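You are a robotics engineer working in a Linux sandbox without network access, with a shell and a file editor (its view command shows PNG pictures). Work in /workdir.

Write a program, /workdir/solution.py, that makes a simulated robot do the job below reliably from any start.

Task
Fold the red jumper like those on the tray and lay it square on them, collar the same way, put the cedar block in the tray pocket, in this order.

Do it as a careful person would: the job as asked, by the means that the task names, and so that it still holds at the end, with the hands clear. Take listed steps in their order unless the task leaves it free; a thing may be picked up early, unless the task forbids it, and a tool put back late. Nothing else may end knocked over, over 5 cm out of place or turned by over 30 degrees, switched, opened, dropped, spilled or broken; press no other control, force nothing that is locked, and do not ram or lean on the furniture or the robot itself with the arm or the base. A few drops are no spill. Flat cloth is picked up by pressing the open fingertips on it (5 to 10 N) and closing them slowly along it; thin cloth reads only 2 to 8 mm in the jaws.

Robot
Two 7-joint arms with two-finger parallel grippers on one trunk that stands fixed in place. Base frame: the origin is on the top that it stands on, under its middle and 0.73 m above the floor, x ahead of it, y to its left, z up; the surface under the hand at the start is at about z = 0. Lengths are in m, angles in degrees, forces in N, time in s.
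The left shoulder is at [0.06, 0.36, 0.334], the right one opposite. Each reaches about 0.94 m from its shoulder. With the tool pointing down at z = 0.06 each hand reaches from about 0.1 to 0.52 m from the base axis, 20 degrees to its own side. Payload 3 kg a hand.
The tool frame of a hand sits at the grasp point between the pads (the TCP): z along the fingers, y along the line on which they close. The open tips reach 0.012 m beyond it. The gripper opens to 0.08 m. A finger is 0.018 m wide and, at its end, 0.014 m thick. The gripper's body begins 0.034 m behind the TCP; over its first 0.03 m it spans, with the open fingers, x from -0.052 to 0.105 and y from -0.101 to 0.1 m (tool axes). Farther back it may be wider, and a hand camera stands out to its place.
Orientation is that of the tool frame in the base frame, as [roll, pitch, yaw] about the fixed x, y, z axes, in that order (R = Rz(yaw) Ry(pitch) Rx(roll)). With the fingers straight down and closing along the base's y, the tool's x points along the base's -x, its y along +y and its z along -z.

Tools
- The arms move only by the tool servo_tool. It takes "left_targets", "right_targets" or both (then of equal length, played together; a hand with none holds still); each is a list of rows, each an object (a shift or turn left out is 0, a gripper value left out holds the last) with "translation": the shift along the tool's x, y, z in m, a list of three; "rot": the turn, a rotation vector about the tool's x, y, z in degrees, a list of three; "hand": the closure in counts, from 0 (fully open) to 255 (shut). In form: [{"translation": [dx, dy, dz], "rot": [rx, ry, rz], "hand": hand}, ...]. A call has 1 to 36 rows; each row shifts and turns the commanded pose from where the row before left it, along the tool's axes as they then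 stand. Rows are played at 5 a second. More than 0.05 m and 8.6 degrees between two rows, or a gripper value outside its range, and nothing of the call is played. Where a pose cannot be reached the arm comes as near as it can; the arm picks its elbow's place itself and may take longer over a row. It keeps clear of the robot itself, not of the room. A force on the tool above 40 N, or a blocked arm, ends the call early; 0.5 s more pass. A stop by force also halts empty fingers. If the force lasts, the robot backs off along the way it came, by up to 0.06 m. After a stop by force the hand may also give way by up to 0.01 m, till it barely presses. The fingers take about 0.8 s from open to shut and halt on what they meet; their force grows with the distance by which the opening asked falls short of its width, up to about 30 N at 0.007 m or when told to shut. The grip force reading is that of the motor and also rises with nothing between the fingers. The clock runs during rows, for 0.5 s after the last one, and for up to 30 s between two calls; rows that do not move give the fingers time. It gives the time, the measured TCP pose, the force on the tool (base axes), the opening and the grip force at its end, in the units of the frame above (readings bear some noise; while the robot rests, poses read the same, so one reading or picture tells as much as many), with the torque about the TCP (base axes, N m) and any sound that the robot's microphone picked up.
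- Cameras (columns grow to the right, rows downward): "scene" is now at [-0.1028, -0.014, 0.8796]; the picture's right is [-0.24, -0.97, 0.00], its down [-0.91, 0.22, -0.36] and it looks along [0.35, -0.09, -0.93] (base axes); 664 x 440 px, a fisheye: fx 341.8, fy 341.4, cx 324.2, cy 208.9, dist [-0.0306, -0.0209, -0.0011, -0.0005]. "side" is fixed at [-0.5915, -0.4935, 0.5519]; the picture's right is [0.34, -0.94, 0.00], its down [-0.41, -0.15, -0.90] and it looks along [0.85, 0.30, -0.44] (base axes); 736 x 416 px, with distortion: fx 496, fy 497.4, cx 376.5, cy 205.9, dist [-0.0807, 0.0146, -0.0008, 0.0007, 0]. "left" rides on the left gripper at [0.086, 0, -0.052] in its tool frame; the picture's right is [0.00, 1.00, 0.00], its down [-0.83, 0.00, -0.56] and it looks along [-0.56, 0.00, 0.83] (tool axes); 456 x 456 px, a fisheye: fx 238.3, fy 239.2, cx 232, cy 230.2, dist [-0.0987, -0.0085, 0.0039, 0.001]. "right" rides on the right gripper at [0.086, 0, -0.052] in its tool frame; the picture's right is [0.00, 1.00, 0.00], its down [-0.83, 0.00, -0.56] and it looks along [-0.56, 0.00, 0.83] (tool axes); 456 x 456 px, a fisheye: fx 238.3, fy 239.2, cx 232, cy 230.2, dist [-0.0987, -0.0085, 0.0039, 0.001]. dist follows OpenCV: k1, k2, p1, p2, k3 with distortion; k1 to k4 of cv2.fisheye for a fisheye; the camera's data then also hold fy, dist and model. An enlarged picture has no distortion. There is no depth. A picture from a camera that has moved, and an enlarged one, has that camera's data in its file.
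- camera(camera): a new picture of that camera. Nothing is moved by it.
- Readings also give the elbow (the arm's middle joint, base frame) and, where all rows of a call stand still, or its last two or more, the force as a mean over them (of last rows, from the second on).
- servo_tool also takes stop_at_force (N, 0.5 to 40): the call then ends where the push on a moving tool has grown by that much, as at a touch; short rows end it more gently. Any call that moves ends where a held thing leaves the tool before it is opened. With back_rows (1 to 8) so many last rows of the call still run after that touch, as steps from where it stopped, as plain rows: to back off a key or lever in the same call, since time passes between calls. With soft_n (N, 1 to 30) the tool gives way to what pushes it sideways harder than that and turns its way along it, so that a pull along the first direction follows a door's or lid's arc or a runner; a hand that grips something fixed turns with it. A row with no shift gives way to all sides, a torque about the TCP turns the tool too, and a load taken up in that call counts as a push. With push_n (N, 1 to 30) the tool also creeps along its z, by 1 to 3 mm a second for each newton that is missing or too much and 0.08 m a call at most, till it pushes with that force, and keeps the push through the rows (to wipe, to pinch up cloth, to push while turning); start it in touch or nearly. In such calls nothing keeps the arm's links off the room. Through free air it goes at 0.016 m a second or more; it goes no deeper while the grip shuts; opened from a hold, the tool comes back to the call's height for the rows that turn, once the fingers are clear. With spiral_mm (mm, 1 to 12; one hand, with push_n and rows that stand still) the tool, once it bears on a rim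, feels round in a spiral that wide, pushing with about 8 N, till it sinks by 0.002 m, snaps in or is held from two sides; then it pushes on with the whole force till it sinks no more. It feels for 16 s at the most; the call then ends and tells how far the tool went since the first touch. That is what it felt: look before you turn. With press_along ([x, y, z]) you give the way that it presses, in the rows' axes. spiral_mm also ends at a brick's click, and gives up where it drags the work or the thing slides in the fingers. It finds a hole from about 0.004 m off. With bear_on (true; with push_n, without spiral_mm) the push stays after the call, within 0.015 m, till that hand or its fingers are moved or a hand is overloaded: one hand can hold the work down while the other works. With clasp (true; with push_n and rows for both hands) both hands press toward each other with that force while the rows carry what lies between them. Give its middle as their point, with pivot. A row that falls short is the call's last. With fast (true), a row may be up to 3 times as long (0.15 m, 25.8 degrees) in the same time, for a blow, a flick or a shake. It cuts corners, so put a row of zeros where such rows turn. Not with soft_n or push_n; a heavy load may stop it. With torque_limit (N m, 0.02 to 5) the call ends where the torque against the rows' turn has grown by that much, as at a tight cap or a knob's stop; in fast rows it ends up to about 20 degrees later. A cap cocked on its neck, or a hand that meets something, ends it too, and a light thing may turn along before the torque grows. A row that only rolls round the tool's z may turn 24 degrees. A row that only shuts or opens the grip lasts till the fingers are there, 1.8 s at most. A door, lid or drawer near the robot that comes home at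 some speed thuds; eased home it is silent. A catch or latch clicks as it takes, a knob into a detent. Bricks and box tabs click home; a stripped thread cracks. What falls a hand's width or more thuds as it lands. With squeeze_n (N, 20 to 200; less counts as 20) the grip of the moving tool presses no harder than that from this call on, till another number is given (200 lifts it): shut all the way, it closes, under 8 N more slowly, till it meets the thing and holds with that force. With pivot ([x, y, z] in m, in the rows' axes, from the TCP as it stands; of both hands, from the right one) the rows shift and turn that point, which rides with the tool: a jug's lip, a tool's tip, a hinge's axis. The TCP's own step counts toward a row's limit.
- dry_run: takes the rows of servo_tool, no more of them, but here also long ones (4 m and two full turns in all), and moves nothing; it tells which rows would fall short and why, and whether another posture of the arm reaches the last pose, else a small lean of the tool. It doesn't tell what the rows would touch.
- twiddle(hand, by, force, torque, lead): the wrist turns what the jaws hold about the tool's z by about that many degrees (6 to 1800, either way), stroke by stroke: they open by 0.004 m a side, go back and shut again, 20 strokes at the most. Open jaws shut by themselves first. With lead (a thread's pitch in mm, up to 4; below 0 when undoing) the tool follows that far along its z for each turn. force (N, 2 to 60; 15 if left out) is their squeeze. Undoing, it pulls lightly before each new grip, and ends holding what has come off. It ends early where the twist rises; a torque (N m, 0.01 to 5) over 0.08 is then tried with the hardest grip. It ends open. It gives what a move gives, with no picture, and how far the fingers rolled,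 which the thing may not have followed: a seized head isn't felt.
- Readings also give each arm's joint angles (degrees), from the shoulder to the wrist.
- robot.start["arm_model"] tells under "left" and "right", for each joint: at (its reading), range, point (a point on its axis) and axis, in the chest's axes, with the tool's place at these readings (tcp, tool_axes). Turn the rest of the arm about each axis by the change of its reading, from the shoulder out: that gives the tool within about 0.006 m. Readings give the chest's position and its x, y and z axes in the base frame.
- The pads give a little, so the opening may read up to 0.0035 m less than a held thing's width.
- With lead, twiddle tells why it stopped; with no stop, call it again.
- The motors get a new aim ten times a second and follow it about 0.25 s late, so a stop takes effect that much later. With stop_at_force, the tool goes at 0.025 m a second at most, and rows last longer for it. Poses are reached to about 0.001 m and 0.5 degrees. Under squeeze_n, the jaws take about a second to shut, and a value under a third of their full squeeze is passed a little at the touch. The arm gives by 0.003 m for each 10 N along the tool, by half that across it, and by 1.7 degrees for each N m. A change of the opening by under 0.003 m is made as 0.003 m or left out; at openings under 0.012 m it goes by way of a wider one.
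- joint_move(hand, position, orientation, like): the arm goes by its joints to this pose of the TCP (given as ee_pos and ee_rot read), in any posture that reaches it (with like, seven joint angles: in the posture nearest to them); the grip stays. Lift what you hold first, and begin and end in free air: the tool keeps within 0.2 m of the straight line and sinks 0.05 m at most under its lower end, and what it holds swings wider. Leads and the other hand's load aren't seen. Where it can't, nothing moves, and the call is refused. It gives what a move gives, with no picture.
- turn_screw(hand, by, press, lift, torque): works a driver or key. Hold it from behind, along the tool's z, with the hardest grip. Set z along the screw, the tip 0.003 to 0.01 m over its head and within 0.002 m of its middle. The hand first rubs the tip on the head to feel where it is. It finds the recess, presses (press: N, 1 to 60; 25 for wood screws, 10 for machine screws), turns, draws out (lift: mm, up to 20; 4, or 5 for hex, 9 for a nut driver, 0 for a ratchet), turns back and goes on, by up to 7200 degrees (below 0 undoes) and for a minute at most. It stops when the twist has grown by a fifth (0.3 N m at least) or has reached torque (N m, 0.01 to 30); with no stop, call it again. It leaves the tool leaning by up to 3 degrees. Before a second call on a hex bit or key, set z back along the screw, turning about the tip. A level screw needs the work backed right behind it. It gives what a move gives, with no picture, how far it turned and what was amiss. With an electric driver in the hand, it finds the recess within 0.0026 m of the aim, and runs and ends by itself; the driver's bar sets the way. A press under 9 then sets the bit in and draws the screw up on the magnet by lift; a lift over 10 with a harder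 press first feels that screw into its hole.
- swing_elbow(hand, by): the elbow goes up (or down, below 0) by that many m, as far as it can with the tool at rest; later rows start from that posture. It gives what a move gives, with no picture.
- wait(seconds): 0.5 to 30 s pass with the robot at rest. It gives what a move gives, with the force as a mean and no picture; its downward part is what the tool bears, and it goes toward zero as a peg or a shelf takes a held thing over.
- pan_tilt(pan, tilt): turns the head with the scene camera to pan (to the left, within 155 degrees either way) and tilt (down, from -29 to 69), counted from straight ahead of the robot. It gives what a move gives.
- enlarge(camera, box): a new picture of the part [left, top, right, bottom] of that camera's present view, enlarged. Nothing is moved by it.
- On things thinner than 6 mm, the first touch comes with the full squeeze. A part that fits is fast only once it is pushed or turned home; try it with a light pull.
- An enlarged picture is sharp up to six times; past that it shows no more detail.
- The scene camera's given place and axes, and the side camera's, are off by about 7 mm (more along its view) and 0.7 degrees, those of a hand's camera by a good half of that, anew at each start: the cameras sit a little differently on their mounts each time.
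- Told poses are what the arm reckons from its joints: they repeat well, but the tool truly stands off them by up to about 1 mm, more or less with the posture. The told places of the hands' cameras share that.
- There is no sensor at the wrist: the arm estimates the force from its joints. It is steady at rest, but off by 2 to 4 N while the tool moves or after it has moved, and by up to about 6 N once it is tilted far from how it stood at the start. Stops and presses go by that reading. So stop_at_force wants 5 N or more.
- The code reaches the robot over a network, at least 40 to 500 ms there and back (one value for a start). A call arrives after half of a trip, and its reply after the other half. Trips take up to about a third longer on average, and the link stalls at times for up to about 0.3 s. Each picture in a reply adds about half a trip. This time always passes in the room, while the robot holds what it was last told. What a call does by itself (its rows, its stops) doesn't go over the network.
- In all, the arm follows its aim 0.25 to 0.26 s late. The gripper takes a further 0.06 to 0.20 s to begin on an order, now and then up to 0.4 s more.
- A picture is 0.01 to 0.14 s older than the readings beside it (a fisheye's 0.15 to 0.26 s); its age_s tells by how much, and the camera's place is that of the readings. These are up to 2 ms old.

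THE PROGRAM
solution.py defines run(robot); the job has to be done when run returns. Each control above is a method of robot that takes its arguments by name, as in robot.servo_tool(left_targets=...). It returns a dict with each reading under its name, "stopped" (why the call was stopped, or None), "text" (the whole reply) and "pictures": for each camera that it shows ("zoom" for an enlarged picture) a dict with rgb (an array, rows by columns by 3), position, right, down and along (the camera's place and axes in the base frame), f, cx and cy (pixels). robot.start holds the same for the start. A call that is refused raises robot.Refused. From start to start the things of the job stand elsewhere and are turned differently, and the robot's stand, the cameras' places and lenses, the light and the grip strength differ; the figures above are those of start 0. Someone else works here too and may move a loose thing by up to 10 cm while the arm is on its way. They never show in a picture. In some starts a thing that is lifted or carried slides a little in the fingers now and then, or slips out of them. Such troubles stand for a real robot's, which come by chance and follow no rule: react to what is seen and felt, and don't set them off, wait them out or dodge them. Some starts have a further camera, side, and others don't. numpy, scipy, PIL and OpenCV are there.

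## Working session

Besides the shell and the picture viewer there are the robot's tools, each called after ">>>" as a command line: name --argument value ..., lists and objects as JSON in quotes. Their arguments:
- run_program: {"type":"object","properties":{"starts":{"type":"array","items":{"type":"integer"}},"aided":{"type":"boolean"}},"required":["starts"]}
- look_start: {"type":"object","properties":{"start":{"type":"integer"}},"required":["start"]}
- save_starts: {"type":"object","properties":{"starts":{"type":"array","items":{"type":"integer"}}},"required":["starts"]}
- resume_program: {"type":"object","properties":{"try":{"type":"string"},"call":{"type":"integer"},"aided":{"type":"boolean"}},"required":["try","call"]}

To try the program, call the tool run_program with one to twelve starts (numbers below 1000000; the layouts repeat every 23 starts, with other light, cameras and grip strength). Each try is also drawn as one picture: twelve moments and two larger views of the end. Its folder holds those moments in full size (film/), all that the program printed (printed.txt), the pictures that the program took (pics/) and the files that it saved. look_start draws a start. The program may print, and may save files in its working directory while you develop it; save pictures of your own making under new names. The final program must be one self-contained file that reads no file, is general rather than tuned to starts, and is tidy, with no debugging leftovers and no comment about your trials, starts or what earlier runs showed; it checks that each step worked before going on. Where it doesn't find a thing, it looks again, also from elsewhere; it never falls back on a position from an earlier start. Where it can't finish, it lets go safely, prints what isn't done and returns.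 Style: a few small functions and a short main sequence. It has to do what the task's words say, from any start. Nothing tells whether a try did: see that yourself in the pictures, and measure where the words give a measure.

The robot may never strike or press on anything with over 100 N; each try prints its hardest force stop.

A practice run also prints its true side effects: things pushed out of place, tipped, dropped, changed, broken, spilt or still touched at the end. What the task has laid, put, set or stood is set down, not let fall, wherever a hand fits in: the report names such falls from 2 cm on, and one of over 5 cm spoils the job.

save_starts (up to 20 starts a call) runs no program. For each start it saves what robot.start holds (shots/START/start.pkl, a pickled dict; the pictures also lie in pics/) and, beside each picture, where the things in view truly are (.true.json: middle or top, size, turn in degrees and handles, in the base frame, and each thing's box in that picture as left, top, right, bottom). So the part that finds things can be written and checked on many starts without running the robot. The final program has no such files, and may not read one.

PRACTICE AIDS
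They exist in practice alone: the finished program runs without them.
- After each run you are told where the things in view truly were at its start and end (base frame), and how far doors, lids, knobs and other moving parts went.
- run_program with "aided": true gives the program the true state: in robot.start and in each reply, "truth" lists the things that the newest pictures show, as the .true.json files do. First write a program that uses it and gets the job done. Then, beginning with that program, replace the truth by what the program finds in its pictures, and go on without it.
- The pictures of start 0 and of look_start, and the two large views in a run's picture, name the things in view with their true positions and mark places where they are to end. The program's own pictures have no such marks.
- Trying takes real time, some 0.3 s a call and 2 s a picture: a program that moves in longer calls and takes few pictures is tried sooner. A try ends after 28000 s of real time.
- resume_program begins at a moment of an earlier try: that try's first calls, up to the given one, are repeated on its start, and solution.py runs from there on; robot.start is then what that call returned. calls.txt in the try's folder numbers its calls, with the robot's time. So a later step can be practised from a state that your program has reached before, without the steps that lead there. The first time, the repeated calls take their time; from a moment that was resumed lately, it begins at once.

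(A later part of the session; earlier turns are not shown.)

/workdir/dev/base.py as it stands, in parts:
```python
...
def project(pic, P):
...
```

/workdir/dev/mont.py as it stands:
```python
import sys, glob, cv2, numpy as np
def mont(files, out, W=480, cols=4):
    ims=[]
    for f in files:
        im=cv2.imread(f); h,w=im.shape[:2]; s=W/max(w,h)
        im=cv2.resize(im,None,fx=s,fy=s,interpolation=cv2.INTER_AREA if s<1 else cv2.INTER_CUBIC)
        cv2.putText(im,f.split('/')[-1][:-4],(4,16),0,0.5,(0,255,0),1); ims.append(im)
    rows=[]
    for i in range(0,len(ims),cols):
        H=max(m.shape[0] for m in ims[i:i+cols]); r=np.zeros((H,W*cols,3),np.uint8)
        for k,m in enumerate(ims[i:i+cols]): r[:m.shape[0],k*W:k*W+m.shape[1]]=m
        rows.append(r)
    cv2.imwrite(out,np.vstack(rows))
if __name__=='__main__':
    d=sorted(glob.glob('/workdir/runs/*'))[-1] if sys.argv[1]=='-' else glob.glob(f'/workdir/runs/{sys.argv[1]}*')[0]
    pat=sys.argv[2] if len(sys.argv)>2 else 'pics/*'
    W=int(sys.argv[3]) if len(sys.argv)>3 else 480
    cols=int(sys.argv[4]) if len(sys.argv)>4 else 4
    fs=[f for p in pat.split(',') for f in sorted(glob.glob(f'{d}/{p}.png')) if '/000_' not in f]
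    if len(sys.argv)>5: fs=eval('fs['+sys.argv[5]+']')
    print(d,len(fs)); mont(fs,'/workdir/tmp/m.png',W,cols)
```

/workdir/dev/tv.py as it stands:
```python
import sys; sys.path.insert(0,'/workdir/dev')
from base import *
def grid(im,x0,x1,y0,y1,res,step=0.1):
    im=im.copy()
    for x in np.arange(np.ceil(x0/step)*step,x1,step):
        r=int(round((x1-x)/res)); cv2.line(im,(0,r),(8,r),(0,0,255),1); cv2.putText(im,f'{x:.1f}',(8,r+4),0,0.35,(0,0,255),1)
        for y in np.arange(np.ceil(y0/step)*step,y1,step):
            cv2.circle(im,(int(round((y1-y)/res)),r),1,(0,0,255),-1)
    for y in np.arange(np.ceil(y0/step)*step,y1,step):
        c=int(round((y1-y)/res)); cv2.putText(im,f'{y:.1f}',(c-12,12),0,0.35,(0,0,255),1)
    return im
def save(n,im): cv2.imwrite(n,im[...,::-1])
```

>>> run_program --starts '[0,2,5,8]' --aided true

```text
start 0: the program ran to its end; ended at 26 s after 17 calls; force stops 0; side effects: jumper is still touched; picture: runs/005_start0/film.png
truly, at the start (base frame, m): red jumper middle [0.144, -0.689, 0.023], its own corners (two of the hem, then the upper outer ends) [[0.121, -0.622, 0.003], [0.22, -0.787, 0.003], [0.138, -0.76, 0.035], [0.118, -0.665, 0.001]], the middle of its top edge [0.207, -0.698, 0.004], 19% lying open; cedar block middle [0.006, -0.122, 0.011], turned 39.0 degrees; tray pocket top [0.372, -0.019, 0.006], turned -111.0 degrees; knitwear tray middle [0.259, 0.025, 0.015], turned -111.0 degrees
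truly, at the end (base frame, m): red jumper middle [0.439, -0.056, 0.397], its own corners (two of the hem, then the upper outer ends) [[0.44, 0.307, 0.474], [0.464, -0.294, 0.497], [0.433, -0.229, 0.354], [0.455, 0.092, 0.335]], the middle of its top edge [0.443, -0.073, 0.298], 16% lying open; cedar block middle [0.006, -0.122, 0.011], turned 39.0 degrees; tray pocket top [0.372, -0.019, 0.006], turned -111.0 degrees
 pics=[]
    T {'centre': [0.38, -0.261, 0.568], 'corners': [[0.308, -0.242, 0.215], [0.368, -0.318, 0.461], [0.453, -0.288, 0.482], [0.377, -0.206, 0.339]], 'top_z': 0.873, 'own_corners': [[0.309, -0.239, 0.214], [0.418, -0.246, 0.861], [0.342, -0.278, 0.698], [0.427, -0.261, 0.422]], 'lies_open': 0.08, 'neck': [0.393, -0.312, 0.55]}
[7] camera real 2.0s sim None stopped=None pics=['left']
[8] camera real 2.6s sim None stopped=None pics=['side']
[9] servo_tool real 22.8s sim 18.4 stopped=None pics=[]
    left [0.3087, -0.2446, 0.2375] [179.5, 80.0, 89.5] F [0.8, -0.1, -1.4] w 0.08 g 0.1 q [62.2, 17.1, 0.2, 126.1, 142.6, 48.5, -158.4]
    T {'centre': [0.386, -0.256, 0.568], 'corners': [[0.327, -0.28, 0.215], [0.434, -0.302, 0.511], [0.462, -0.264, 0.483], [0.374, -0.193, 0.341]], 'top_z': 0.873, 'own_corners': [[0.329, -0.283, 0.216], [0.418, -0.247, 0.861], [0.347, -0.277, 0.696], [0.435, -0.238, 0.423]], 'lies_open': 0.08, 'neck': [0.404, -0.299, 0.548]}
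[10] camera real 1.9s sim None stopped=None pics=['left']
[11] servo_tool real 14.7s sim 20.1 stopped=None pics=[]
    left [0.3086, -0.2443, 0.2375] [179.5, 80.0, 89.5] F [0.8, 0.0, -1.2] w 0.0022 g 29.8 q [62.3, 17.0, 0.2, 126.2, 142.7, 48.4, -158.5]
[12] camera real 2.7s sim None stopped=None pics=['left']
[13] servo_tool real 45.4s sim 24.1 stopped=None pics=[]
    left [0.4508, 0.3104, 0.4993] [179.9, 45.1, 89.9] F [1.0, -0.1, -1.6] w 0.0022 g 29.9 q [24.1, -33.8, -28.8, 130.4, 29.9, 81.7, -95.4]
    right [0.4486, -0.3099, 0.5005] [135.1, -0.2, 179.9] F [0.0, 0.6, -2.1] w 0.0045 g 29.8 q [-30.9, -29.2, 12.5, 127.7, 47.8, 97.9, -21.1]
    T {'centre': [0.439, -0.056, 0.397], 'corners': [[0.424, 0.311, 0.467], [0.428, -0.331, 0.443], [0.467, -0.308, 0.501], [0.452, 0.319, 0.471]], 'top_z': 0.506, 'own_corners': [[0.44, 0.307, 0.474], [0.463, -0.293, 0.497], [0.432, -0.23, 0.354], [0.457, 0.092, 0.334]], 'lies_open': 0.16, 'neck': [0.443, -0.073, 0.297]}
[14] pan_tilt real 10.3s sim 25.4 stopped=None pics=[]
[15] camera real 3.8s sim None stopped=None pics=['scene']
[16] enlarge real 2.8s sim None stopped=None pics=['zoom']
[17] camera real 2.1s sim None stopped=None pics=['side']
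    T {'centre': [0.439, -0.056, 0.397], 'corners': [[0.424, 0.311, 0.468], [0.429, -0.332, 0.443], [0.468, -0.308, 0.501], [0.452, 0.319, 0.472]], 'top_z': 0.506, 'own_corners': [[0.44, 0.307, 0.474], [0.464, -0.294, 0.497], [0.433, -0.229, 0.354], [0.456, 0.092, 0.335]], 'lies_open': 0.17, 'neck': [0.443, -0.073, 0.298]}

start 2: the program ran to its end; ended at 35 s after 17 calls; force stops 0; side effects: jumper is still touched; picture: runs/005_start2/film.png
truly, at the start (base frame, m): red jumper middle [0.268, 0.689, 0.023], its own corners (two of the hem, then the upper outer ends) [[0.296, 0.624, 0.003], [0.183, 0.78, 0.003], [0.268, 0.76, 0.035], [0.296, 0.668, 0.001]], the middle of its top edge [0.204, 0.692, 0.004], 18% lying open; cedar block middle [0.408, 0.178, 0.011], turned -119.0 degrees; tray pocket top [0.141, -0.059, 0.006], turned 96.0 degrees; folded grey jumper middle [0.319, -0.034, 0.044], turned 98.0 degrees; folded cream jumper middle [0.317, -0.048, 0.019], turned 95.0 degrees
truly, at the end (base frame, m): red jumper middle [0.437, 0.038, 0.426], its own corners (two of the hem, then the upper outer ends) [[0.447, -0.319, 0.481], [0.465, 0.305, 0.482], [0.479, 0.171, 0.415], [0.389, -0.119, 0.414]], the middle of its top edge [0.464, 0.007, 0.427], 26% lying open; cedar block middle [0.408, 0.178, 0.011], turned -119.0 degrees; tray pocket top [0.141, -0.059, 0.006], turned 96.0 degrees
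s sim 18.7 stopped=None pics=[]
    T {'centre': [0.389, 0.265, 0.564], 'corners': [[0.457, 0.223, 0.587], [0.385, 0.358, 0.212], [0.304, 0.272, 0.425], [0.39, 0.191, 0.535]], 'top_z': 0.872, 'own_corners': [[0.378, 0.356, 0.214], [0.421, 0.262, 0.86], [0.381, 0.203, 0.686], [0.361, 0.235, 0.417]], 'lies_open': 0.1, 'neck': [0.448, 0.238, 0.548]}
[7] camera real 4.3s sim None stopped=None pics=['right']
[8] camera real 7.0s sim None stopped=None pics=['side']
[9] servo_tool real 45.9s sim 21.8 stopped=None pics=[]
    right [0.3776, 0.361, 0.238] [179.9, 80.0, -90.1] F [-1.3, -1.0, -1.4] w 0.08 g 0.0 q [67.0, 36.2, -4.8, 95.7, 136.2, 40.9, -146.0]
    T {'centre': [0.391, 0.267, 0.564], 'corners': [[0.458, 0.266, 0.506], [0.371, 0.372, 0.216], [0.31, 0.254, 0.424], [0.412, 0.194, 0.535]], 'top_z': 0.872, 'own_corners': [[0.364, 0.368, 0.217], [0.421, 0.262, 0.859], [0.386, 0.206, 0.684], [0.375, 0.231, 0.417]], 'lies_open': 0.11, 'neck': [0.454, 0.249, 0.549]}
[10] camera real 5.5s sim None stopped=None pics=['right']
[11] servo_tool real 91.1s sim 27.8 stopped=None pics=[]
    right [0.3776, 0.3609, 0.2379] [179.9, 80.0, -90.2] F [-1.9, -0.5, -1.2] w 0.0028 g 10.6 q [67.0, 36.2, -4.8, 95.7, 136.4, 40.8, -146.1]
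[12] camera real 5.0s sim None stopped=None pics=['right']
[13] servo_tool real 60.4s sim 32.8 stopped=None pics=[]
    left [0.4487, 0.3101, 0.4999] [-135.2, -0.3, -179.8] F [1.9, -1.7, 1.4] w 0.0041 g 34.5 q [-18.8, -28.5, 3.5, 128.3, 44.4, 94.1, -18.0]
    right [0.451, -0.3098, 0.5003] [179.8, 45.2, -90.2] F [-2.1, 1.2, -1.5] w 0.0028 g 10.3 q [27.1, -34.7, -31.0, 130.3, 28.5, 81.0, -93.8]
    T {'centre': [0.44, 0.038, 0.426], 'corners': [[0.465, 0.311, 0.492], [0.433, 0.308, 0.482], [0.443, -0.341, 0.499], [0.45, -0.343, 0.501]], 'top_z': 0.521, 'own_corners': [[0.447, -0.32, 0.482], [0.466, 0.305, 0.482], [0.482, 0.168, 0.417], [0.388, -0.119, 0.416]], 'lies_open': 0.27, 'neck': [0.464, 0.007, 0.425]}
[14] pan_tilt real 13.0s sim 34.2 stopped=None pics=[]
[15] camera real 3.8s sim None stopped=None pics=['scene']
[16] enlarge real 6.3s sim None stopped=None pics=['zoom']
[17] camera real 4.0s sim None stopped=None pics=['side']
    T {'centre': [0.437, 0.038, 0.426], 'corners': [[0.465, 0.311, 0.492], [0.433, 0.309, 0.482], [0.443, -0.341, 0.498], [0.45, -0.343, 0.5]], 'top_z': 0.52, 'own_corners': [[0.447, -0.319, 0.481], [0.465, 0.305, 0.482], [0.48, 0.171, 0.415], [0.389, -0.119, 0.414]], 'lies_open': 0.26, 'neck': [0.464, 0.007, 0.427]}

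start 5: the program ran to its end; ended at 28 s after 17 calls; force stops 0; side effects: jumper is still touched; picture: runs/005_start5/film.png
truly, at the start (base frame, m): red jumper middle [0.126, -0.657, 0.023], its own corners (two of the hem, then the upper outer ends) [[0.093, -0.595, 0.003], [0.217, -0.742, 0.003], [0.131, -0.729, 0.035], [0.097, -0.638, 0.001]], the middle of its top edge [0.189, -0.656, 0.004], 19% lying open; cedar block middle [0.004, -0.183, 0.011], turned 82.0 degrees; tray pocket top [0.383, -0.03, 0.006], turned -93.0 degrees; knitwear tray middle [0.262, -0.023, 0.015], turned -93.0 degrees; folded grey jumper middle [0.204, -0.025, 0.044], turned -92.0 degrees; folded cream jumper middle [0.213, -0.017, 0.019], turned -95.0 degrees
truly, at the end (base frame, m): red jumper middle [0.44, -0.047, 0.408], its own corners (two of the hem, then the upper outer ends) [[0.45, 0.334, 0.504], [0.468, -0.293, 0.496], [0.436, -0.218, 0.357], [0.448, 0.105, 0.35]], the middle of its top edge [0.442, -0.06, 0.308], 16% lying open; cedar block middle [0.004, -0.183, 0.011], turned 82.0 degrees; tray pocket top [0.383, -0.03, 0.006], turned -93.0 degrees
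d=None pics=[]
    T {'centre': [0.386, -0.257, 0.565], 'corners': [[0.305, -0.277, 0.426], [0.381, -0.326, 0.524], [0.465, -0.234, 0.581], [0.357, -0.204, 0.471]], 'top_z': 0.869, 'own_corners': [[0.399, -0.207, 0.207], [0.422, -0.243, 0.859], [0.412, -0.283, 0.683], [0.371, -0.309, 0.423]], 'lies_open': 0.08, 'neck': [0.44, -0.231, 0.547]}
[7] camera real 2.5s sim None stopped=None pics=['left']
[8] camera real 3.2s sim None stopped=None pics=['side']
[9] servo_tool real 22.1s sim 19.2 stopped=None pics=[]
    left [0.3989, -0.2115, 0.2304] [-178.8, 79.9, 91.2] F [-1.6, 0.5, -1.3] w 0.08 g 0.1 q [70.9, 21.5, -19.8, 123.5, 132.7, 57.3, -148.3]
    T {'centre': [0.391, -0.243, 0.565], 'corners': [[0.312, -0.264, 0.41], [0.399, -0.312, 0.521], [0.471, -0.236, 0.583], [0.406, -0.176, 0.218]], 'top_z': 0.869, 'own_corners': [[0.425, -0.184, 0.211], [0.422, -0.243, 0.859], [0.41, -0.281, 0.682], [0.388, -0.29, 0.42]], 'lies_open': 0.09, 'neck': [0.449, -0.22, 0.55]}
[10] camera real 2.3s sim None stopped=None pics=['left']
[11] servo_tool real 18.9s sim 21.4 stopped=None pics=[]
    left [0.399, -0.2122, 0.2305] [-179.0, 80.0, 91.2] F [-0.7, 0.4, -2.0] w 0.0026 g 20.0 q [70.9, 21.5, -19.8, 123.4, 132.8, 57.2, -148.3]
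[12] camera real 3.3s sim None stopped=None pics=['left']
[13] servo_tool real 46.0s sim 25.4 stopped=None pics=[]
    left [0.4503, 0.3101, 0.5002] [179.5, 45.2, 89.4] F [0.0, -0.6, -0.8] w 0.0025 g 20.4 q [33.4, -37.4, -35.3, 130.8, 25.0, 79.0, -91.2]
    right [0.4511, -0.3093, 0.5009] [135.0, 0.3, 179.9] F [-1.6, -1.2, -0.2] w 0.0046 g 19.9 q [-21.1, -28.3, 5.3, 128.0, 45.4, 94.5, -19.0]
    T {'centre': [0.44, -0.047, 0.407], 'corners': [[0.437, 0.334, 0.504], [0.426, -0.318, 0.431], [0.468, -0.306, 0.5], [0.453, 0.334, 0.496]], 'top_z': 0.519, 'own_corners': [[0.45, 0.334, 0.504], [0.468, -0.292, 0.496], [0.434, -0.218, 0.357], [0.448, 0.105, 0.349]], 'lies_open': 0.16, 'neck': [0.441, -0.06, 0.308]}
[14] pan_tilt real 16.2s sim 27.0 stopped=None pics=[]
[15] camera real 3.9s sim None stopped=None pics=['scene']
[16] enlarge real 3.8s sim None stopped=None pics=['zoom']
[17] camera real 3.6s sim None stopped=None pics=['side']
    T {'centre': [0.44, -0.047, 0.408], 'corners': [[0.437, 0.334, 0.504], [0.427, -0.318, 0.431], [0.469, -0.307, 0.5], [0.453, 0.334, 0.496]], 'top_z': 0.519, 'own_corners': [[0.45, 0.334, 0.504], [0.468, -0.293, 0.496], [0.436, -0.218, 0.357], [0.448, 0.105, 0.35]], 'lies_open': 0.16, 'neck': [0.442, -0.06, 0.308]}

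start 8: the program ran to its end; ended at 29 s after 17 calls; force stops 0; side effects: jumper is still touched; picture: runs/005_start8/film.png
truly, at the start (base frame, m): red jumper middle [0.258, 0.582, 0.023], its own corners (two of the hem, then the upper outer ends) [[0.291, 0.521, 0.003], [0.166, 0.667, 0.003], [0.252, 0.654, 0.035], [0.287, 0.564, 0.001]], the middle of its top edge [0.194, 0.581, 0.004], 19% lying open; cedar block middle [0.339, 0.055, 0.011], turned 35.0 degrees; tray pocket top [0.112, -0.125, 0.006], turned 88.0 degrees; folded grey jumper middle [0.291, -0.126, 0.044], turned 89.0 degrees; folded cream jumper middle [0.284, -0.133, 0.019], turned 87.0 degrees
truly, at the end (base frame, m): red jumper middle [0.442, 0.04, 0.408], its own corners (two of the hem, then the upper outer ends) [[0.449, -0.339, 0.496], [0.47, 0.302, 0.485], [0.449, 0.204, 0.366], [0.44, -0.11, 0.349]], the middle of its top edge [0.435, 0.054, 0.307], 17% lying open; cedar block middle [0.339, 0.055, 0.011], turned 35.0 degrees; tray pocket top [0.112, -0.125, 0.006], turned 88.0 degrees
t real 16.1s sim 18.9 stopped=None pics=[]
    T {'centre': [0.387, 0.266, 0.563], 'corners': [[0.476, 0.269, 0.513], [0.358, 0.353, 0.326], [0.323, 0.27, 0.471], [0.411, 0.203, 0.805]], 'top_z': 0.87, 'own_corners': [[0.352, 0.268, 0.209], [0.421, 0.259, 0.862], [0.374, 0.209, 0.683], [0.42, 0.27, 0.417]], 'lies_open': 0.1, 'neck': [0.452, 0.246, 0.547]}
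[7] camera real 2.4s sim None stopped=None pics=['right']
[8] camera real 4.8s sim None stopped=None pics=['side']
[9] servo_tool real 24.4s sim 20.9 stopped=None pics=[]
    right [0.352, 0.2734, 0.233] [179.2, 79.9, -90.9] F [3.4, -0.3, 1.0] w 0.08 g 0.0 q [52.4, 23.9, 8.3, 116.3, 137.5, 45.1, -156.5]
    T {'centre': [0.381, 0.253, 0.563], 'corners': [[0.47, 0.249, 0.511], [0.359, 0.329, 0.321], [0.311, 0.253, 0.208], [0.368, 0.182, 0.412]], 'top_z': 0.87, 'own_corners': [[0.318, 0.244, 0.211], [0.421, 0.259, 0.861], [0.37, 0.203, 0.686], [0.413, 0.248, 0.417]], 'lies_open': 0.09, 'neck': [0.446, 0.23, 0.546]}
[10] camera real 2.2s sim None stopped=None pics=['right']
[11] servo_tool real 25.4s sim 23.0 stopped=None pics=[]
    right [0.3522, 0.2731, 0.2328] [179.4, 79.9, -90.9] F [3.3, -0.1, 0.8] w 0.0026 g 24.1 q [52.4, 23.9, 8.3, 116.3, 137.7, 45.1, -156.6]
[12] camera real 4.4s sim None stopped=None pics=['right']
[13] servo_tool real 51.6s sim 27.3 stopped=None pics=[]
    left [0.4505, 0.3087, 0.5004] [-135.0, 0.0, 179.6] F [-0.9, -2.8, 1.2] w 0.0045 g 23.9 q [-31.7, -28.8, 13.3, 127.3, 48.2, 98.2, -21.8]
    right [0.4517, -0.3103, 0.4986] [179.9, 45.1, -89.8] F [1.3, 0.6, -0.7] w 0.0026 g 23.8 q [16.4, -31.3, -23.4, 129.7, 33.3, 84.1, -98.6]
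    T {'centre': [0.442, 0.04, 0.408], 'corners': [[0.455, -0.34, 0.495], [0.468, 0.308, 0.495], [0.431, 0.307, 0.477], [0.446, -0.339, 0.494]], 'top_z': 0.515, 'own_corners': [[0.449, -0.34, 0.496], [0.47, 0.302, 0.485], [0.449, 0.205, 0.366], [0.438, -0.11, 0.349]], 'lies_open': 0.17, 'neck': [0.433, 0.054, 0.307]}
[14] pan_tilt real 13.9s sim 29.0 stopped=None pics=[]
[15] camera real 3.9s sim None stopped=None pics=['scene']
[16] enlarge real 5.2s sim None stopped=None pics=['zoom']
[17] camera real 2.1s sim None stopped=None pics=['side']
    T {'centre': [0.442, 0.04, 0.408], 'corners': [[0.455, -0.34, 0.495], [0.468, 0.308, 0.494], [0.431, 0.307, 0.476], [0.446, -0.339, 0.494]], 'top_z': 0.515, 'own_corners': [[0.449, -0.339, 0.496], [0.47, 0.302, 0.485], [0.449, 0.204, 0.366], [0.44, -0.11, 0.349]], 'lies_open': 0.17, 'neck': [0.435, 0.054, 0.307]}
```

```bash
cd /workdir; ls -la --time-style=full-iso runs/*/solution.py runs/*/printed.txt; for d in $(ls -d runs/* | tail -4); do grep -o 'real [0-9.]*' $d/printed.txt | awk '{s+=$2} END {print s}'; done
```

```text
-rw-r--r-- 1 agent agent 5125 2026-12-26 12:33:42.649790336 +0000 runs/003_start0/printed.txt
-rw-r--r-- 1 agent agent 5100 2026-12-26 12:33:21.754221375 +0000 runs/003_start0/solution.py
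-rw-r--r-- 1 agent agent 4534 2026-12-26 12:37:26.910889606 +0000 runs/004_start0/printed.txt
-rw-r--r-- 1 agent agent 6026 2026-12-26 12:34:56.229075803 +0000 runs/004_start0/solution.py
-rw-r--r-- 1 agent agent 4318 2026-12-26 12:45:45.864803914 +0000 runs/005_start0/printed.txt
-rw-r--r-- 1 agent agent 6579 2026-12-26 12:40:04.381356655 +0000 runs/005_start0/solution.py
-rw-r--r-- 1 agent agent 4258 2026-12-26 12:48:33.512921259 +0000 runs/005_start2/printed.txt
-rw-r--r-- 1 agent agent 6579 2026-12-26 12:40:03.687414701 +0000 runs/005_start2/solution.py
-rw-r--r-- 1 agent agent 4316 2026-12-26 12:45:58.648832694 +0000 runs/005_start5/printed.txt
-rw-r--r-- 1 agent agent 6579 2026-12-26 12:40:03.947780889 +0000 runs/005_start5/solution.py
-rw-r--r-- 1 agent agent 4260 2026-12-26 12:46:31.114464022 +0000 runs/005_start8/printed.txt
-rw-r--r-- 1 agent agent 6579 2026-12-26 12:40:04.208048767 +0000 runs/005_start8/solution.py
340.3
508.8
353.7
385.8
```

```bash
cd /workdir; python3 -c "
import sys,glob; sys.path.insert(0,'dev')
from mont import mont
fs=[]
for s in (0,2,5,8):
    f=sorted(glob.glob(f'runs/005_start{s}/pics/*.png'))[4:]
    fs+=[f[0],f[3],f[-2],f[-1]]
mont(fs,'tmp/m.png',480,4)
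"; head -30 runs/005_start2/printed.txt | cut -c1-200
```

```text
[1] servo_tool real 9.9s sim 5.5 stopped=None pics=[]
    left [0.197, 0.7654, 0.0305] [-179.8, -0.2, -46.8] F [-0.5, -0.4, 0.5] w 0.061 g 0.0 q [-63.7, 20.9, -5.3, 148.6, 11.5, 10.7, 53.1]
    right [0.3799, 0.0502, 0.3] [-179.2, 69.9, -89.4] F [-1.4, -1.0, -0.2] w 0.061 g 0.0 q [57.1, -9.3, -14.1, 146.3, 108.4, 44.8, -138.2]
[2] servo_tool real 18.7s sim 7.1 stopped=stopped in row 1 (left hand): the force on the tool changed by as much as was asked; the commanded pose now lies on the row's line, as far along as the tool g
    left [0.1971, 0.7661, 0.0191] [-179.4, -0.1, -47.0] F [0.5, 0.5, 3.3] w 0.061 g 0.1 q [-65.2, 23.2, -3.7, 148.0, 12.7, 8.5, 51.8]
[3] servo_tool real 51.4s sim 10.0 stopped=None pics=[]
    left [0.197, 0.7659, 0.0189] [-179.7, 0.2, -46.7] F [0.7, -0.9, 6.9] w 0.0044 g 34.7 q [-63.8, 23.3, -4.9, 148.0, 12.4, 8.7, 52.8]
[4] servo_tool real 141.2s sim 16.3 stopped=None pics=[]
    left [0.3987, 0.2532, 0.8608] [-179.4, 39.8, -179.8] F [0.0, 1.2, -3.1] w 0.0041 g 35.4 q [-19.9, -31.9, 18.7, 76.8, 10.4, 93.1, 4.1]
    T {'centre': [0.396, 0.237, 0.564], 'corners': [[0.46, 0.195, 0.512], [0.401, 0.298, 0.204], [0.313, 0.232, 0.424], [0.386, 0.157, 0.543]], 'top_z': 0.871, 'own_corners': [[0.394, 0.296, 0.206], [
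[5] wait real 19.9s sim 17.5 stopped=None pics=[]
    T {'centre': [0.391, 0.26, 0.564], 'corners': [[0.46, 0.239, 0.508], [0.395, 0.353, 0.21], [0.308, 0.247, 0.425], [0.402, 0.183, 0.537]], 'top_z': 0.872, 'own_corners': [[0.387, 0.351, 0.211], [0.
[6] wait real 21.4s sim 18.7 stopped=None pics=[]
    T {'centre': [0.389, 0.265, 0.564], 'corners': [[0.457, 0.223, 0.587], [0.385, 0.358, 0.212], [0.304, 0.272, 0.425], [0.39, 0.191, 0.535]], 'top_z': 0.872, 'own_corners': [[0.378, 0.356, 0.214], [
[7] camera real 4.3s sim None stopped=None pics=['right']
[8] camera real 7.0s sim None stopped=None pics=['side']
[9] servo_tool real 45.9s sim 21.8 stopped=None pics=[]
    right [0.3776, 0.361, 0.238] [179.9, 80.0, -90.1] F [-1.3, -1.0, -1.4] w 0.08 g 0.0 q [67.0, 36.2, -4.8, 95.7, 136.2, 40.9, -146.0]
    T {'centre': [0.391, 0.267, 0.564], 'corners': [[0.458, 0.266, 0.506], [0.371, 0.372, 0.216], [0.31, 0.254, 0.424], [0.412, 0.194, 0.535]], 'top_z': 0.872, 'own_corners': [[0.364, 0.368, 0.217], [
[10] camera real 5.5s sim None stopped=None pics=['right']
[11] servo_tool real 91.1s sim 27.8 stopped=None pics=[]
    right [0.3776, 0.3609, 0.2379] [179.9, 80.0, -90.2] F [-1.9, -0.5, -1.2] w 0.0028 g 10.6 q [67.0, 36.2, -4.8, 95.7, 136.4, 40.8, -146.1]
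[12] camera real 5.0s sim None stopped=None pics=['right']
[13] servo_tool real 60.4s sim 32.8 stopped=None pics=[]
    left [0.4487, 0.3101, 0.4999] [-135.2, -0.3, -179.8] F [1.9, -1.7, 1.4] w 0.0041 g 34.5 q [-18.8, -28.5, 3.5, 128.3, 44.4, 94.1, -18.0]
    right [0.451, -0.3098, 0.5003] [179.8, 45.2, -90.2] F [-2.1, 1.2, -1.5] w 0.0028 g 10.3 q [27.1, -34.7, -31.0, 130.3, 28.5, 81.0, -93.8]
    T {'centre': [0.44, 0.038, 0.426], 'corners': [[0.465, 0.311, 0.492], [0.433, 0.308, 0.482], [0.443, -0.341, 0.499], [0.45, -0.343, 0.501]], 'top_z': 0.521, 'own_corners': [[0.447, -0.32, 0.482], 
[14] pan_tilt real 13.0s sim 34.2 stopped=None pics=[]
[15] camera real 3.8s sim None stopped=None pics=['scene']
[16] enlarge real 6.3s sim None stopped=None pics=['zoom']
```

View /workdir/tmp/m.png

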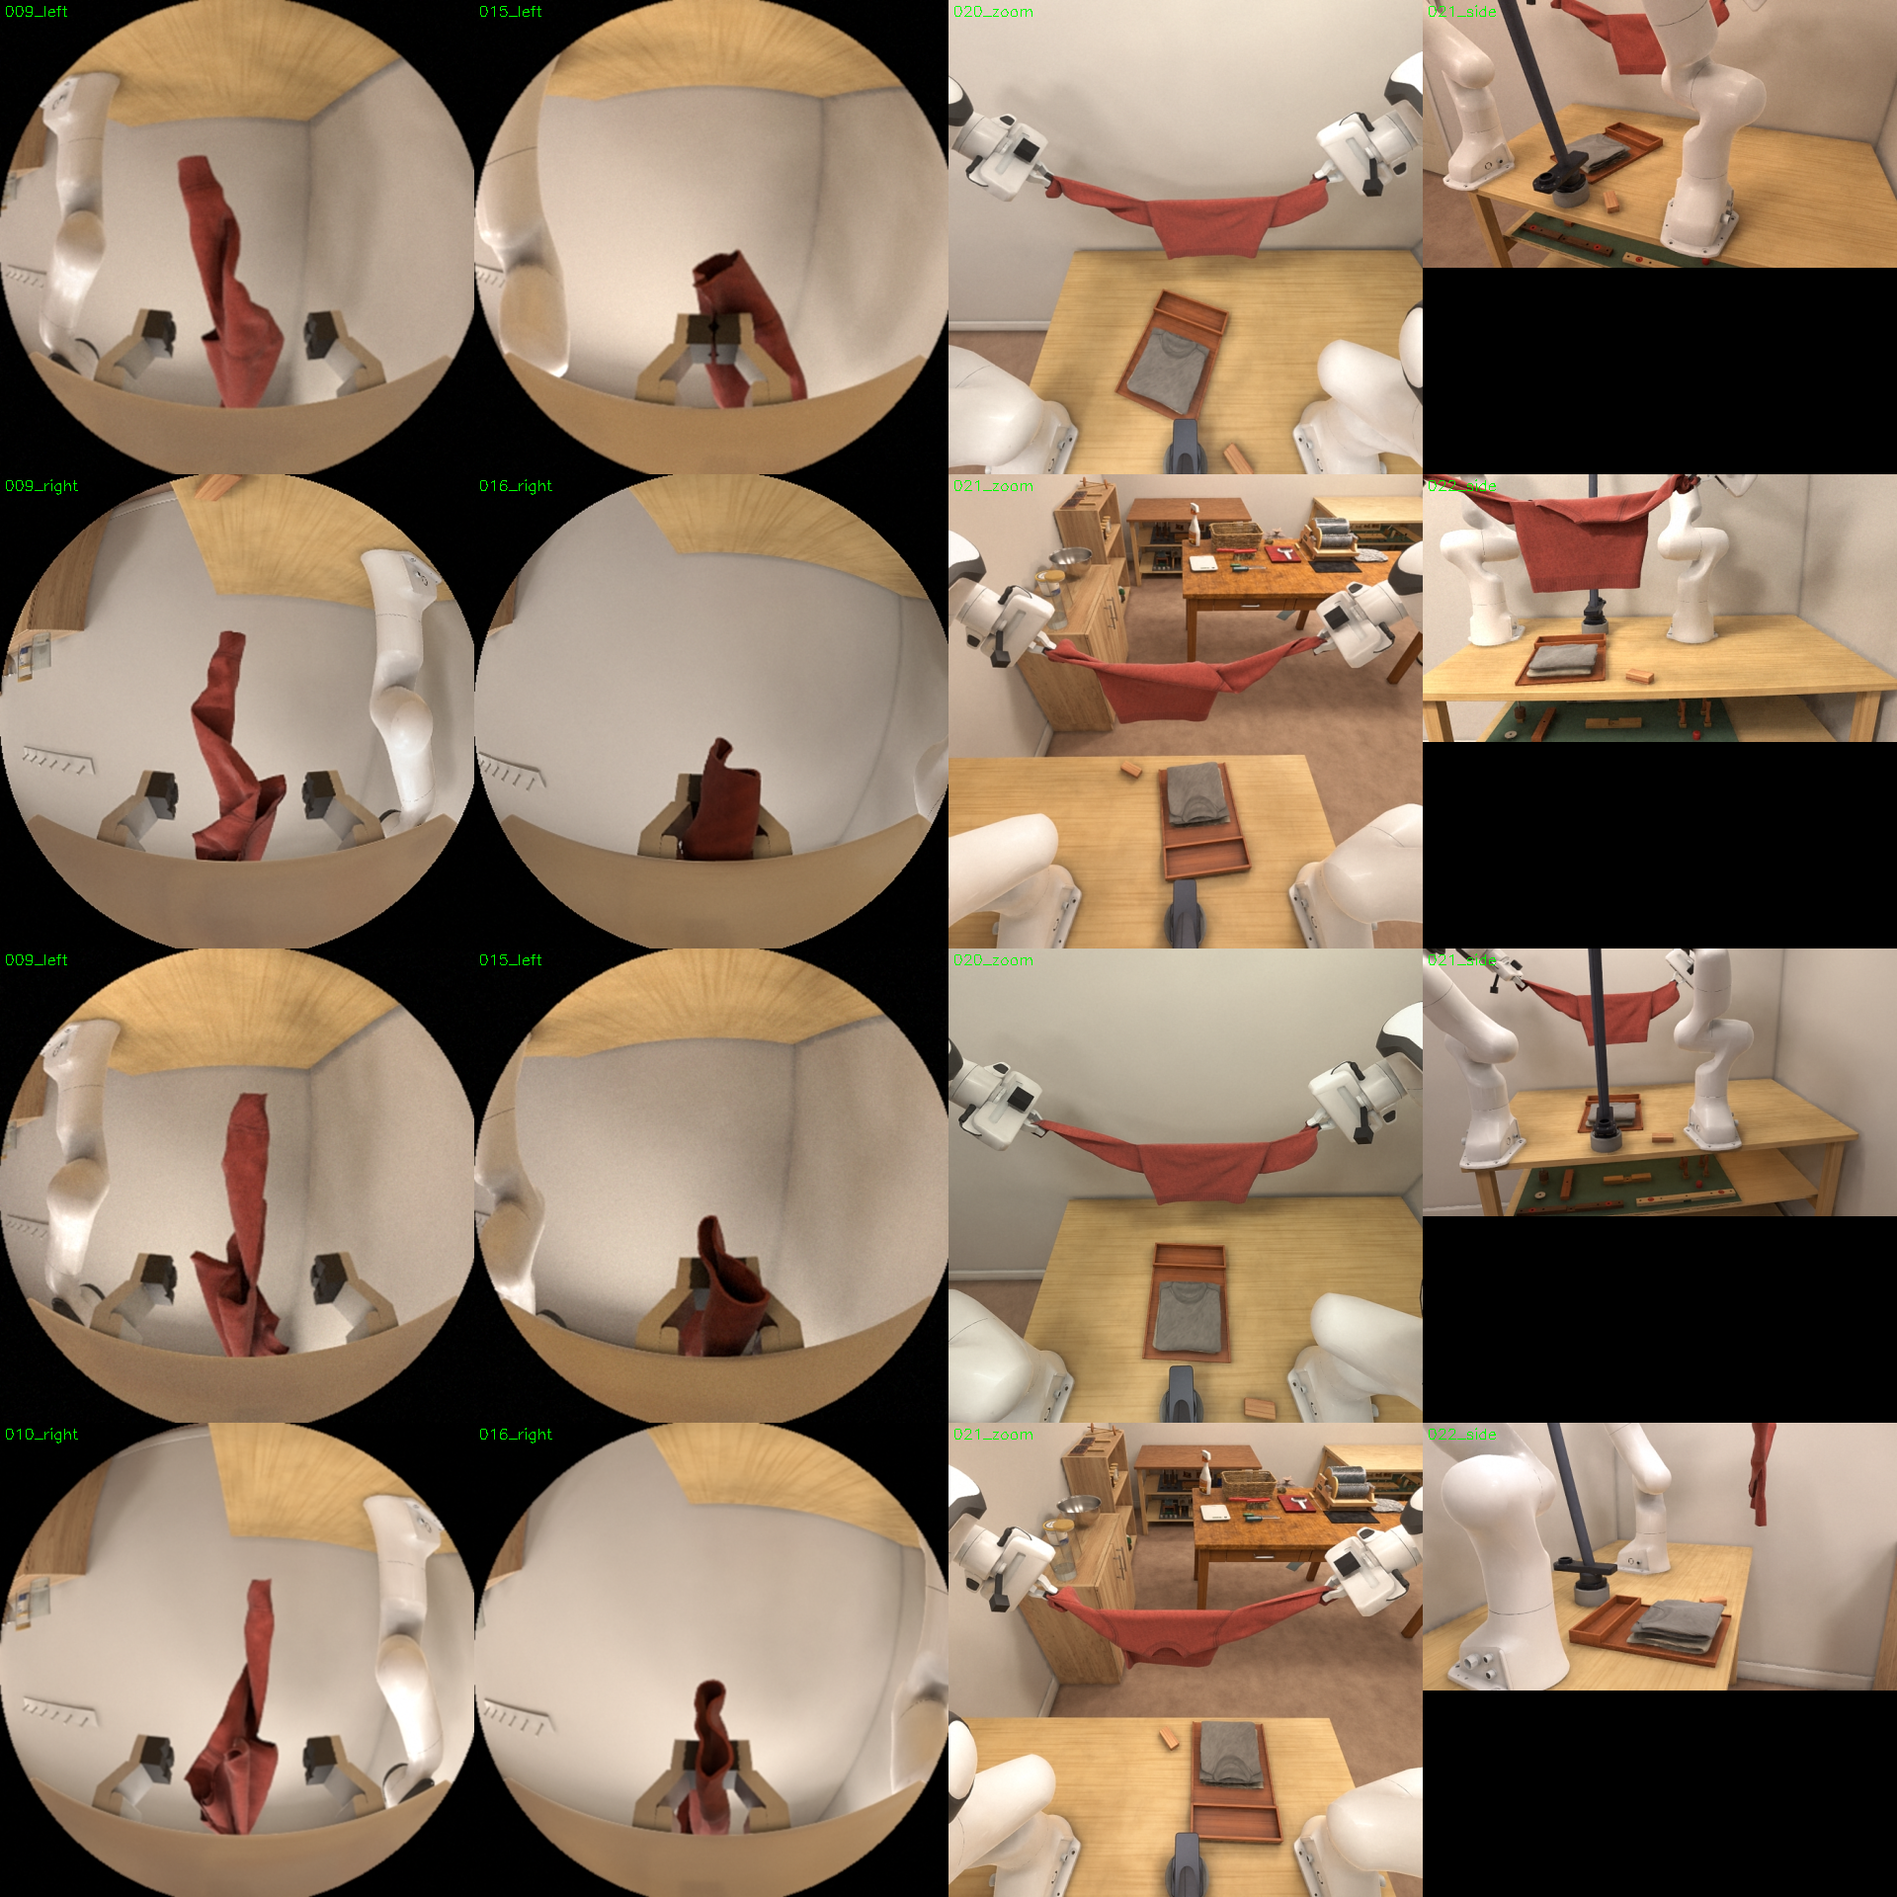

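```bash
cd /workdir; cat >> dev/tv.py <<'EOF'
def frontview(pic, x, y0,y1,z0,z1,res=0.001):
    zs=np.arange(z1,z0,-res); ys=np.arange(y1,y0,-res)
    Z,Y=np.meshgrid(zs,ys,indexing='ij')
    uv=project(pic,np.stack([np.full_like(Z,x),Y,Z],-1)).astype(np.float32)
    return grid(cv2.remap(pic['rgb'],uv[...,0],uv[...,1],cv2.INTER_CUBIC),z0,z1,y0,y1,res,0.05)
def L(f): return pickle.load(open(f,'rb'))
EOF
python3 -c "
import sys; sys.path.insert(0,'dev')
from tv import *
a=[frontview(L(f),0.44,-0.4,0.4,0.1,0.6) for f in ['runs/005_start2/d2.pkl','runs/005_start5/d2.pkl','runs/005_start8/dz.pkl','runs/005_start0/dz.pkl']]
save('tmp/t.png',np.vstack([np.hstack(a[:2]),np.hstack(a[2:])]))
"
```

```text
(no output)
```

View /workdir/tmp/t.png

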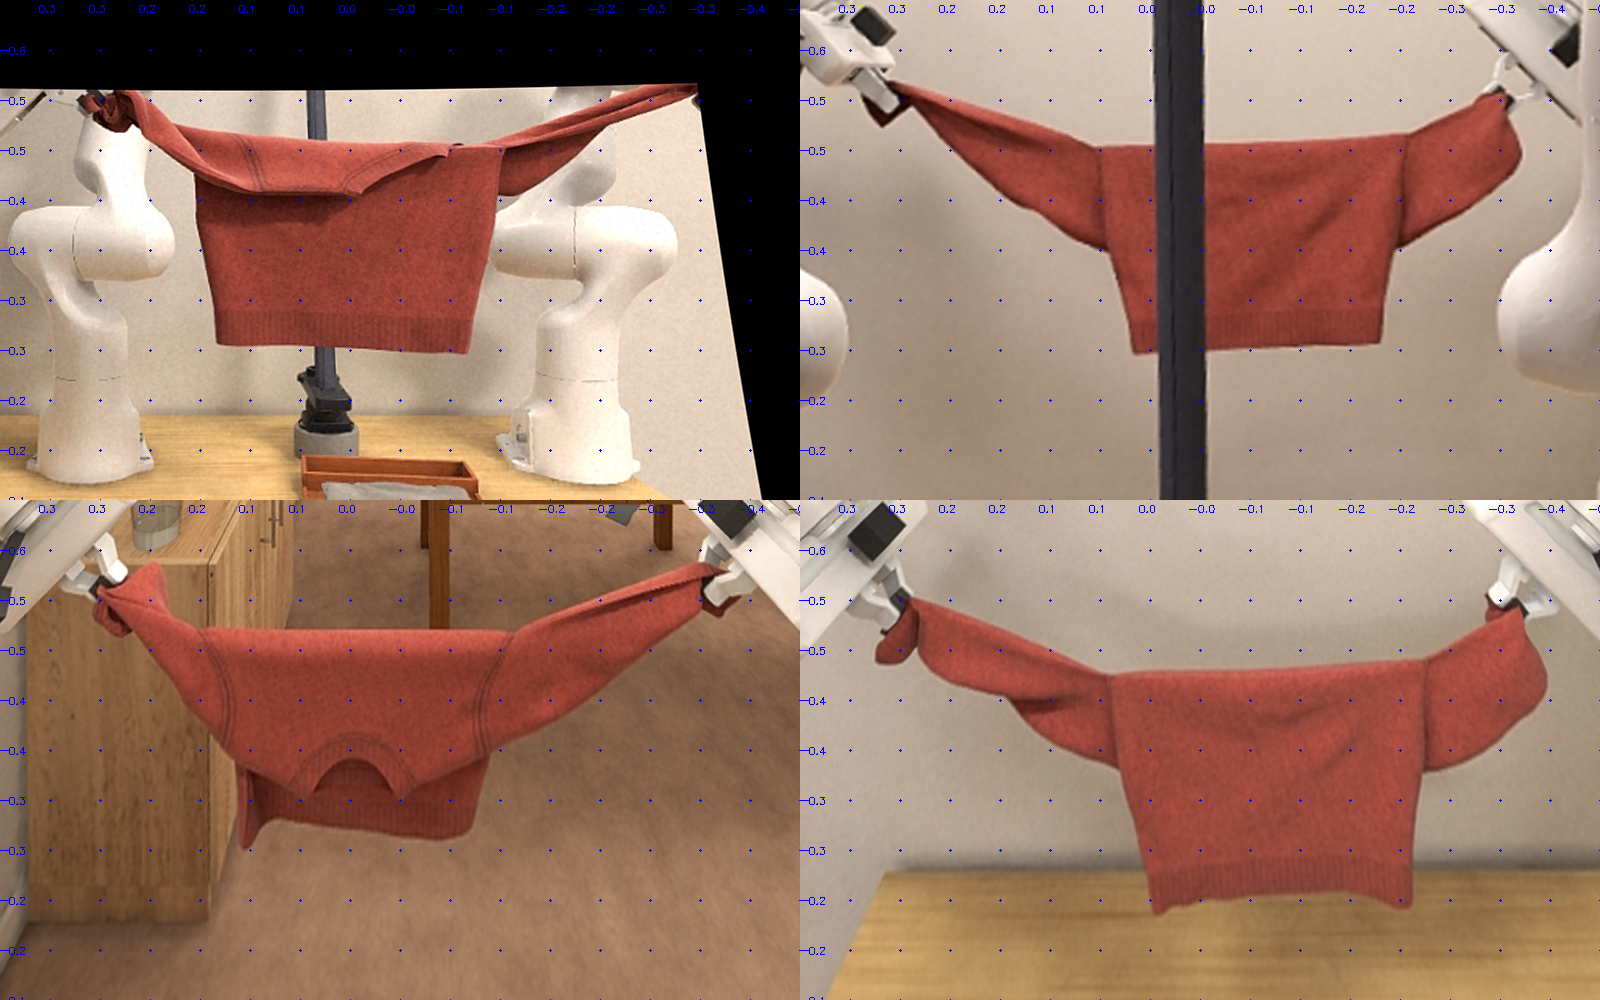

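```bash
cd /workdir; python3 -c "
import sys,json; sys.path.insert(0,'dev')
from tv import *
np.set_printoptions(precision=2,suppress=True,linewidth=170)
def col(p,P,r=2):
    u,v=project(p,np.array(P)).round().astype(int)
    if not(r<u<p['rgb'].shape[1]-r and r<v<p['rgb'].shape[0]-r): return np.zeros(3)
    c=np.median(p['rgb'][v-r:v+r+1,u-r:u+r+1].reshape(-1,3),0)+4.
    return np.array([np.log(c[0]/c[1]),np.log(c[1]/c[2]),np.log(c.mean())])
for s in range(0,40,2):
    d=L(f'shots/{s}/start.pkl'); T={x['name']:x for x in json.load(open(f'shots/{s}/pics/000_scene.true.json'))['things']}
    p=d['pictures']['scene']; q=d['pictures']['side']
    tb=col(p,[0.25,-0.22 if T['red jumper']['centre'][1]<0 else 0.2,0]); tb2=col(q,np.array(T['red jumper']['centre'])*[1,1,0]+[0,0.16*-np.sign(T['red jumper']['centre'][1]),0])
    pk=np.array(T['tray pocket']['top']); a=np.radians(T['tray pocket']['yaw']+90); 
    print(s,'table',tb,'tray',col(p,pk)-tb,'block',col(p,np.array(T['cedar block']['centre'])+[0,0,.01],1)-tb,'pile',col(p,pk-0.2*np.array([np.cos(a),np.sin(a),-0.25]))-tb,'| side table',tb2,'jumper',col(q,np.array(T['red jumper']['centre'])+[0,0,.02],4)-tb2)
"
```

```text
0 table [0.21 0.4  5.21] tray [ 0.37  0.11 -0.69] block [ 0.13 -0.06 -0.13] pile [-0.12 -0.29 -0.33] | side table [0.31 0.49 4.86] jumper [ 0.57 -0.26 -0.47]
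2 table [0.26 0.44 5.05] tray [ 0.23 -0.12 -0.42] block [ 0.13 -0.02 -0.02] pile [-0.13 -0.31 -0.24] | side table [0.25 0.43 5.26] jumper [ 0.42 -0.28 -0.42]
4 table [0.24 0.5  4.88] tray [ 0.36  0.12 -0.62] block [ 0.12 -0.1  -0.1 ] pile [-0.12 -0.35 -0.33] | side table [0.28 0.51 4.99] jumper [ 0.54 -0.26 -0.55]
6 table [0.21 0.38 5.16] tray [ 0.28 -0.05 -0.5 ] block [ 0.08 -0.03 -0.  ] pile [-0.12 -0.31 -0.26] | side table [0.23 0.4  5.16] jumper [ 0.53 -0.23 -0.44]
8 table [0.25 0.46 5.07] tray [ 0.24 -0.1  -0.35] block [ 0.09 -0.06  0.1 ] pile [-0.14 -0.33 -0.11] | side table [0.23 0.39 5.14] jumper [ 0.38 -0.29 -0.33]
10 table [0.21 0.43 5.11] tray [ 0.39  0.11 -0.67] block [ 0.12 -0.08 -0.06] pile [-0.13 -0.31 -0.31] | side table [0.25 0.47 4.47] jumper [ 0.54 -0.25 -0.17]
12 table [0.19 0.38 5.15] tray [ 0.24 -0.09 -0.32] block [ 0.1  -0.02  0.03] pile [-0.14 -0.29 -0.21] | side table [0.23 0.42 4.98] jumper [ 0.55 -0.24 -0.55]
14 table [0.23 0.41 5.01] tray [ 0.36  0.12 -0.57] block [ 0.11 -0.04 -0.1 ] pile [-0.14 -0.32 -0.27] | side table [0.27 0.34 4.74] jumper [ 0.58 -0.15 -0.39]
16 table [0.22 0.45 5.08] tray [ 0.36  0.09 -0.54] block [ 0.09 -0.08 -0.01] pile [-0.13 -0.32 -0.24] | side table [0.26 0.46 4.77] jumper [ 0.51 -0.27 -0.3 ]
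18 table [0.24 0.47 5.02] tray [ 0.36  0.11 -0.53] block [ 0.1  -0.09 -0.  ] pile [-0.13 -0.33 -0.29] | side table [0.23 0.44 4.83] jumper [ 0.56 -0.27 -0.47]
20 table [0.21 0.41 5.05] tray [ 0.34  0.09 -0.67] block [ 0.1  -0.07 -0.04] pile [-0.13 -0.32 -0.34] | side table [-0.02  0.23  4.34] jumper [ 0.66 -0.13  0.04]
22 table [0.17 0.37 5.14] tray [ 0.38  0.11 -0.72] block [ 0.12 -0.06 -0.03] pile [-0.12 -0.32 -0.3 ] | side table [0.2  0.39 4.86] jumper [ 0.41 -0.29 -0.26]
24 table [0.2  0.4  4.96] tray [ 0.4   0.09 -0.78] block [ 0.09 -0.06  0.02] pile [-0.13 -0.33 -0.26] | side table [0.26 0.39 4.86] jumper [ 0.5  -0.23 -0.44]
26 table [0.2  0.37 5.15] tray [ 0.24 -0.09 -0.41] block [ 0.15  0.01 -0.07] pile [-0.13 -0.29 -0.24] | side table [0.25 0.42 5.  ] jumper [ 0.46 -0.28 -0.51]
28 table [0.19 0.41 5.03] tray [ 0.35  0.11 -0.63] block [ 0.09 -0.06 -0.02] pile [-0.14 -0.31 -0.31] | side table [0.21 0.43 4.73] jumper [ 0.52 -0.26 -0.42]
30 table [0.22 0.46 4.97] tray [ 0.37  0.09 -0.54] block [ 0.07 -0.09 -0.04] pile [-0.14 -0.32 -0.3 ] | side table [0.22 0.48 4.8 ] jumper [ 0.54 -0.28 -0.52]
32 table [0.23 0.43 4.97] tray [ 0.35  0.08 -0.56] block [ 0.08 -0.07 -0.09] pile [-0.13 -0.32 -0.39] | side table [0.22 0.45 4.95] jumper [ 0.48 -0.29 -0.48]
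34 table [0.23 0.43 5.02] tray [ 0.35  0.05 -0.72] block [-0.01 -0.06 -0.18] pile [-0.12 -0.3  -0.34] | side table [0.23 0.47 4.8 ] jumper [ 0.51 -0.26 -0.59]
36 table [0.19 0.39 4.99] tray [ 0.38  0.11 -0.67] block [ 0.13 -0.04 -0.31] pile [-0.15 -0.31 -0.31] | side table [0.21 0.36 4.36] jumper [ 0.51 -0.25 -0.04]
38 table [0.23 0.44 4.99] tray [ 0.23 -0.11 -0.32] block [ 0.13 -0.03 -0.12] pile [-0.14 -0.3  -0.3 ] | side table [0.24 0.49 4.84] jumper [ 0.45 -0.27 -0.42]
```

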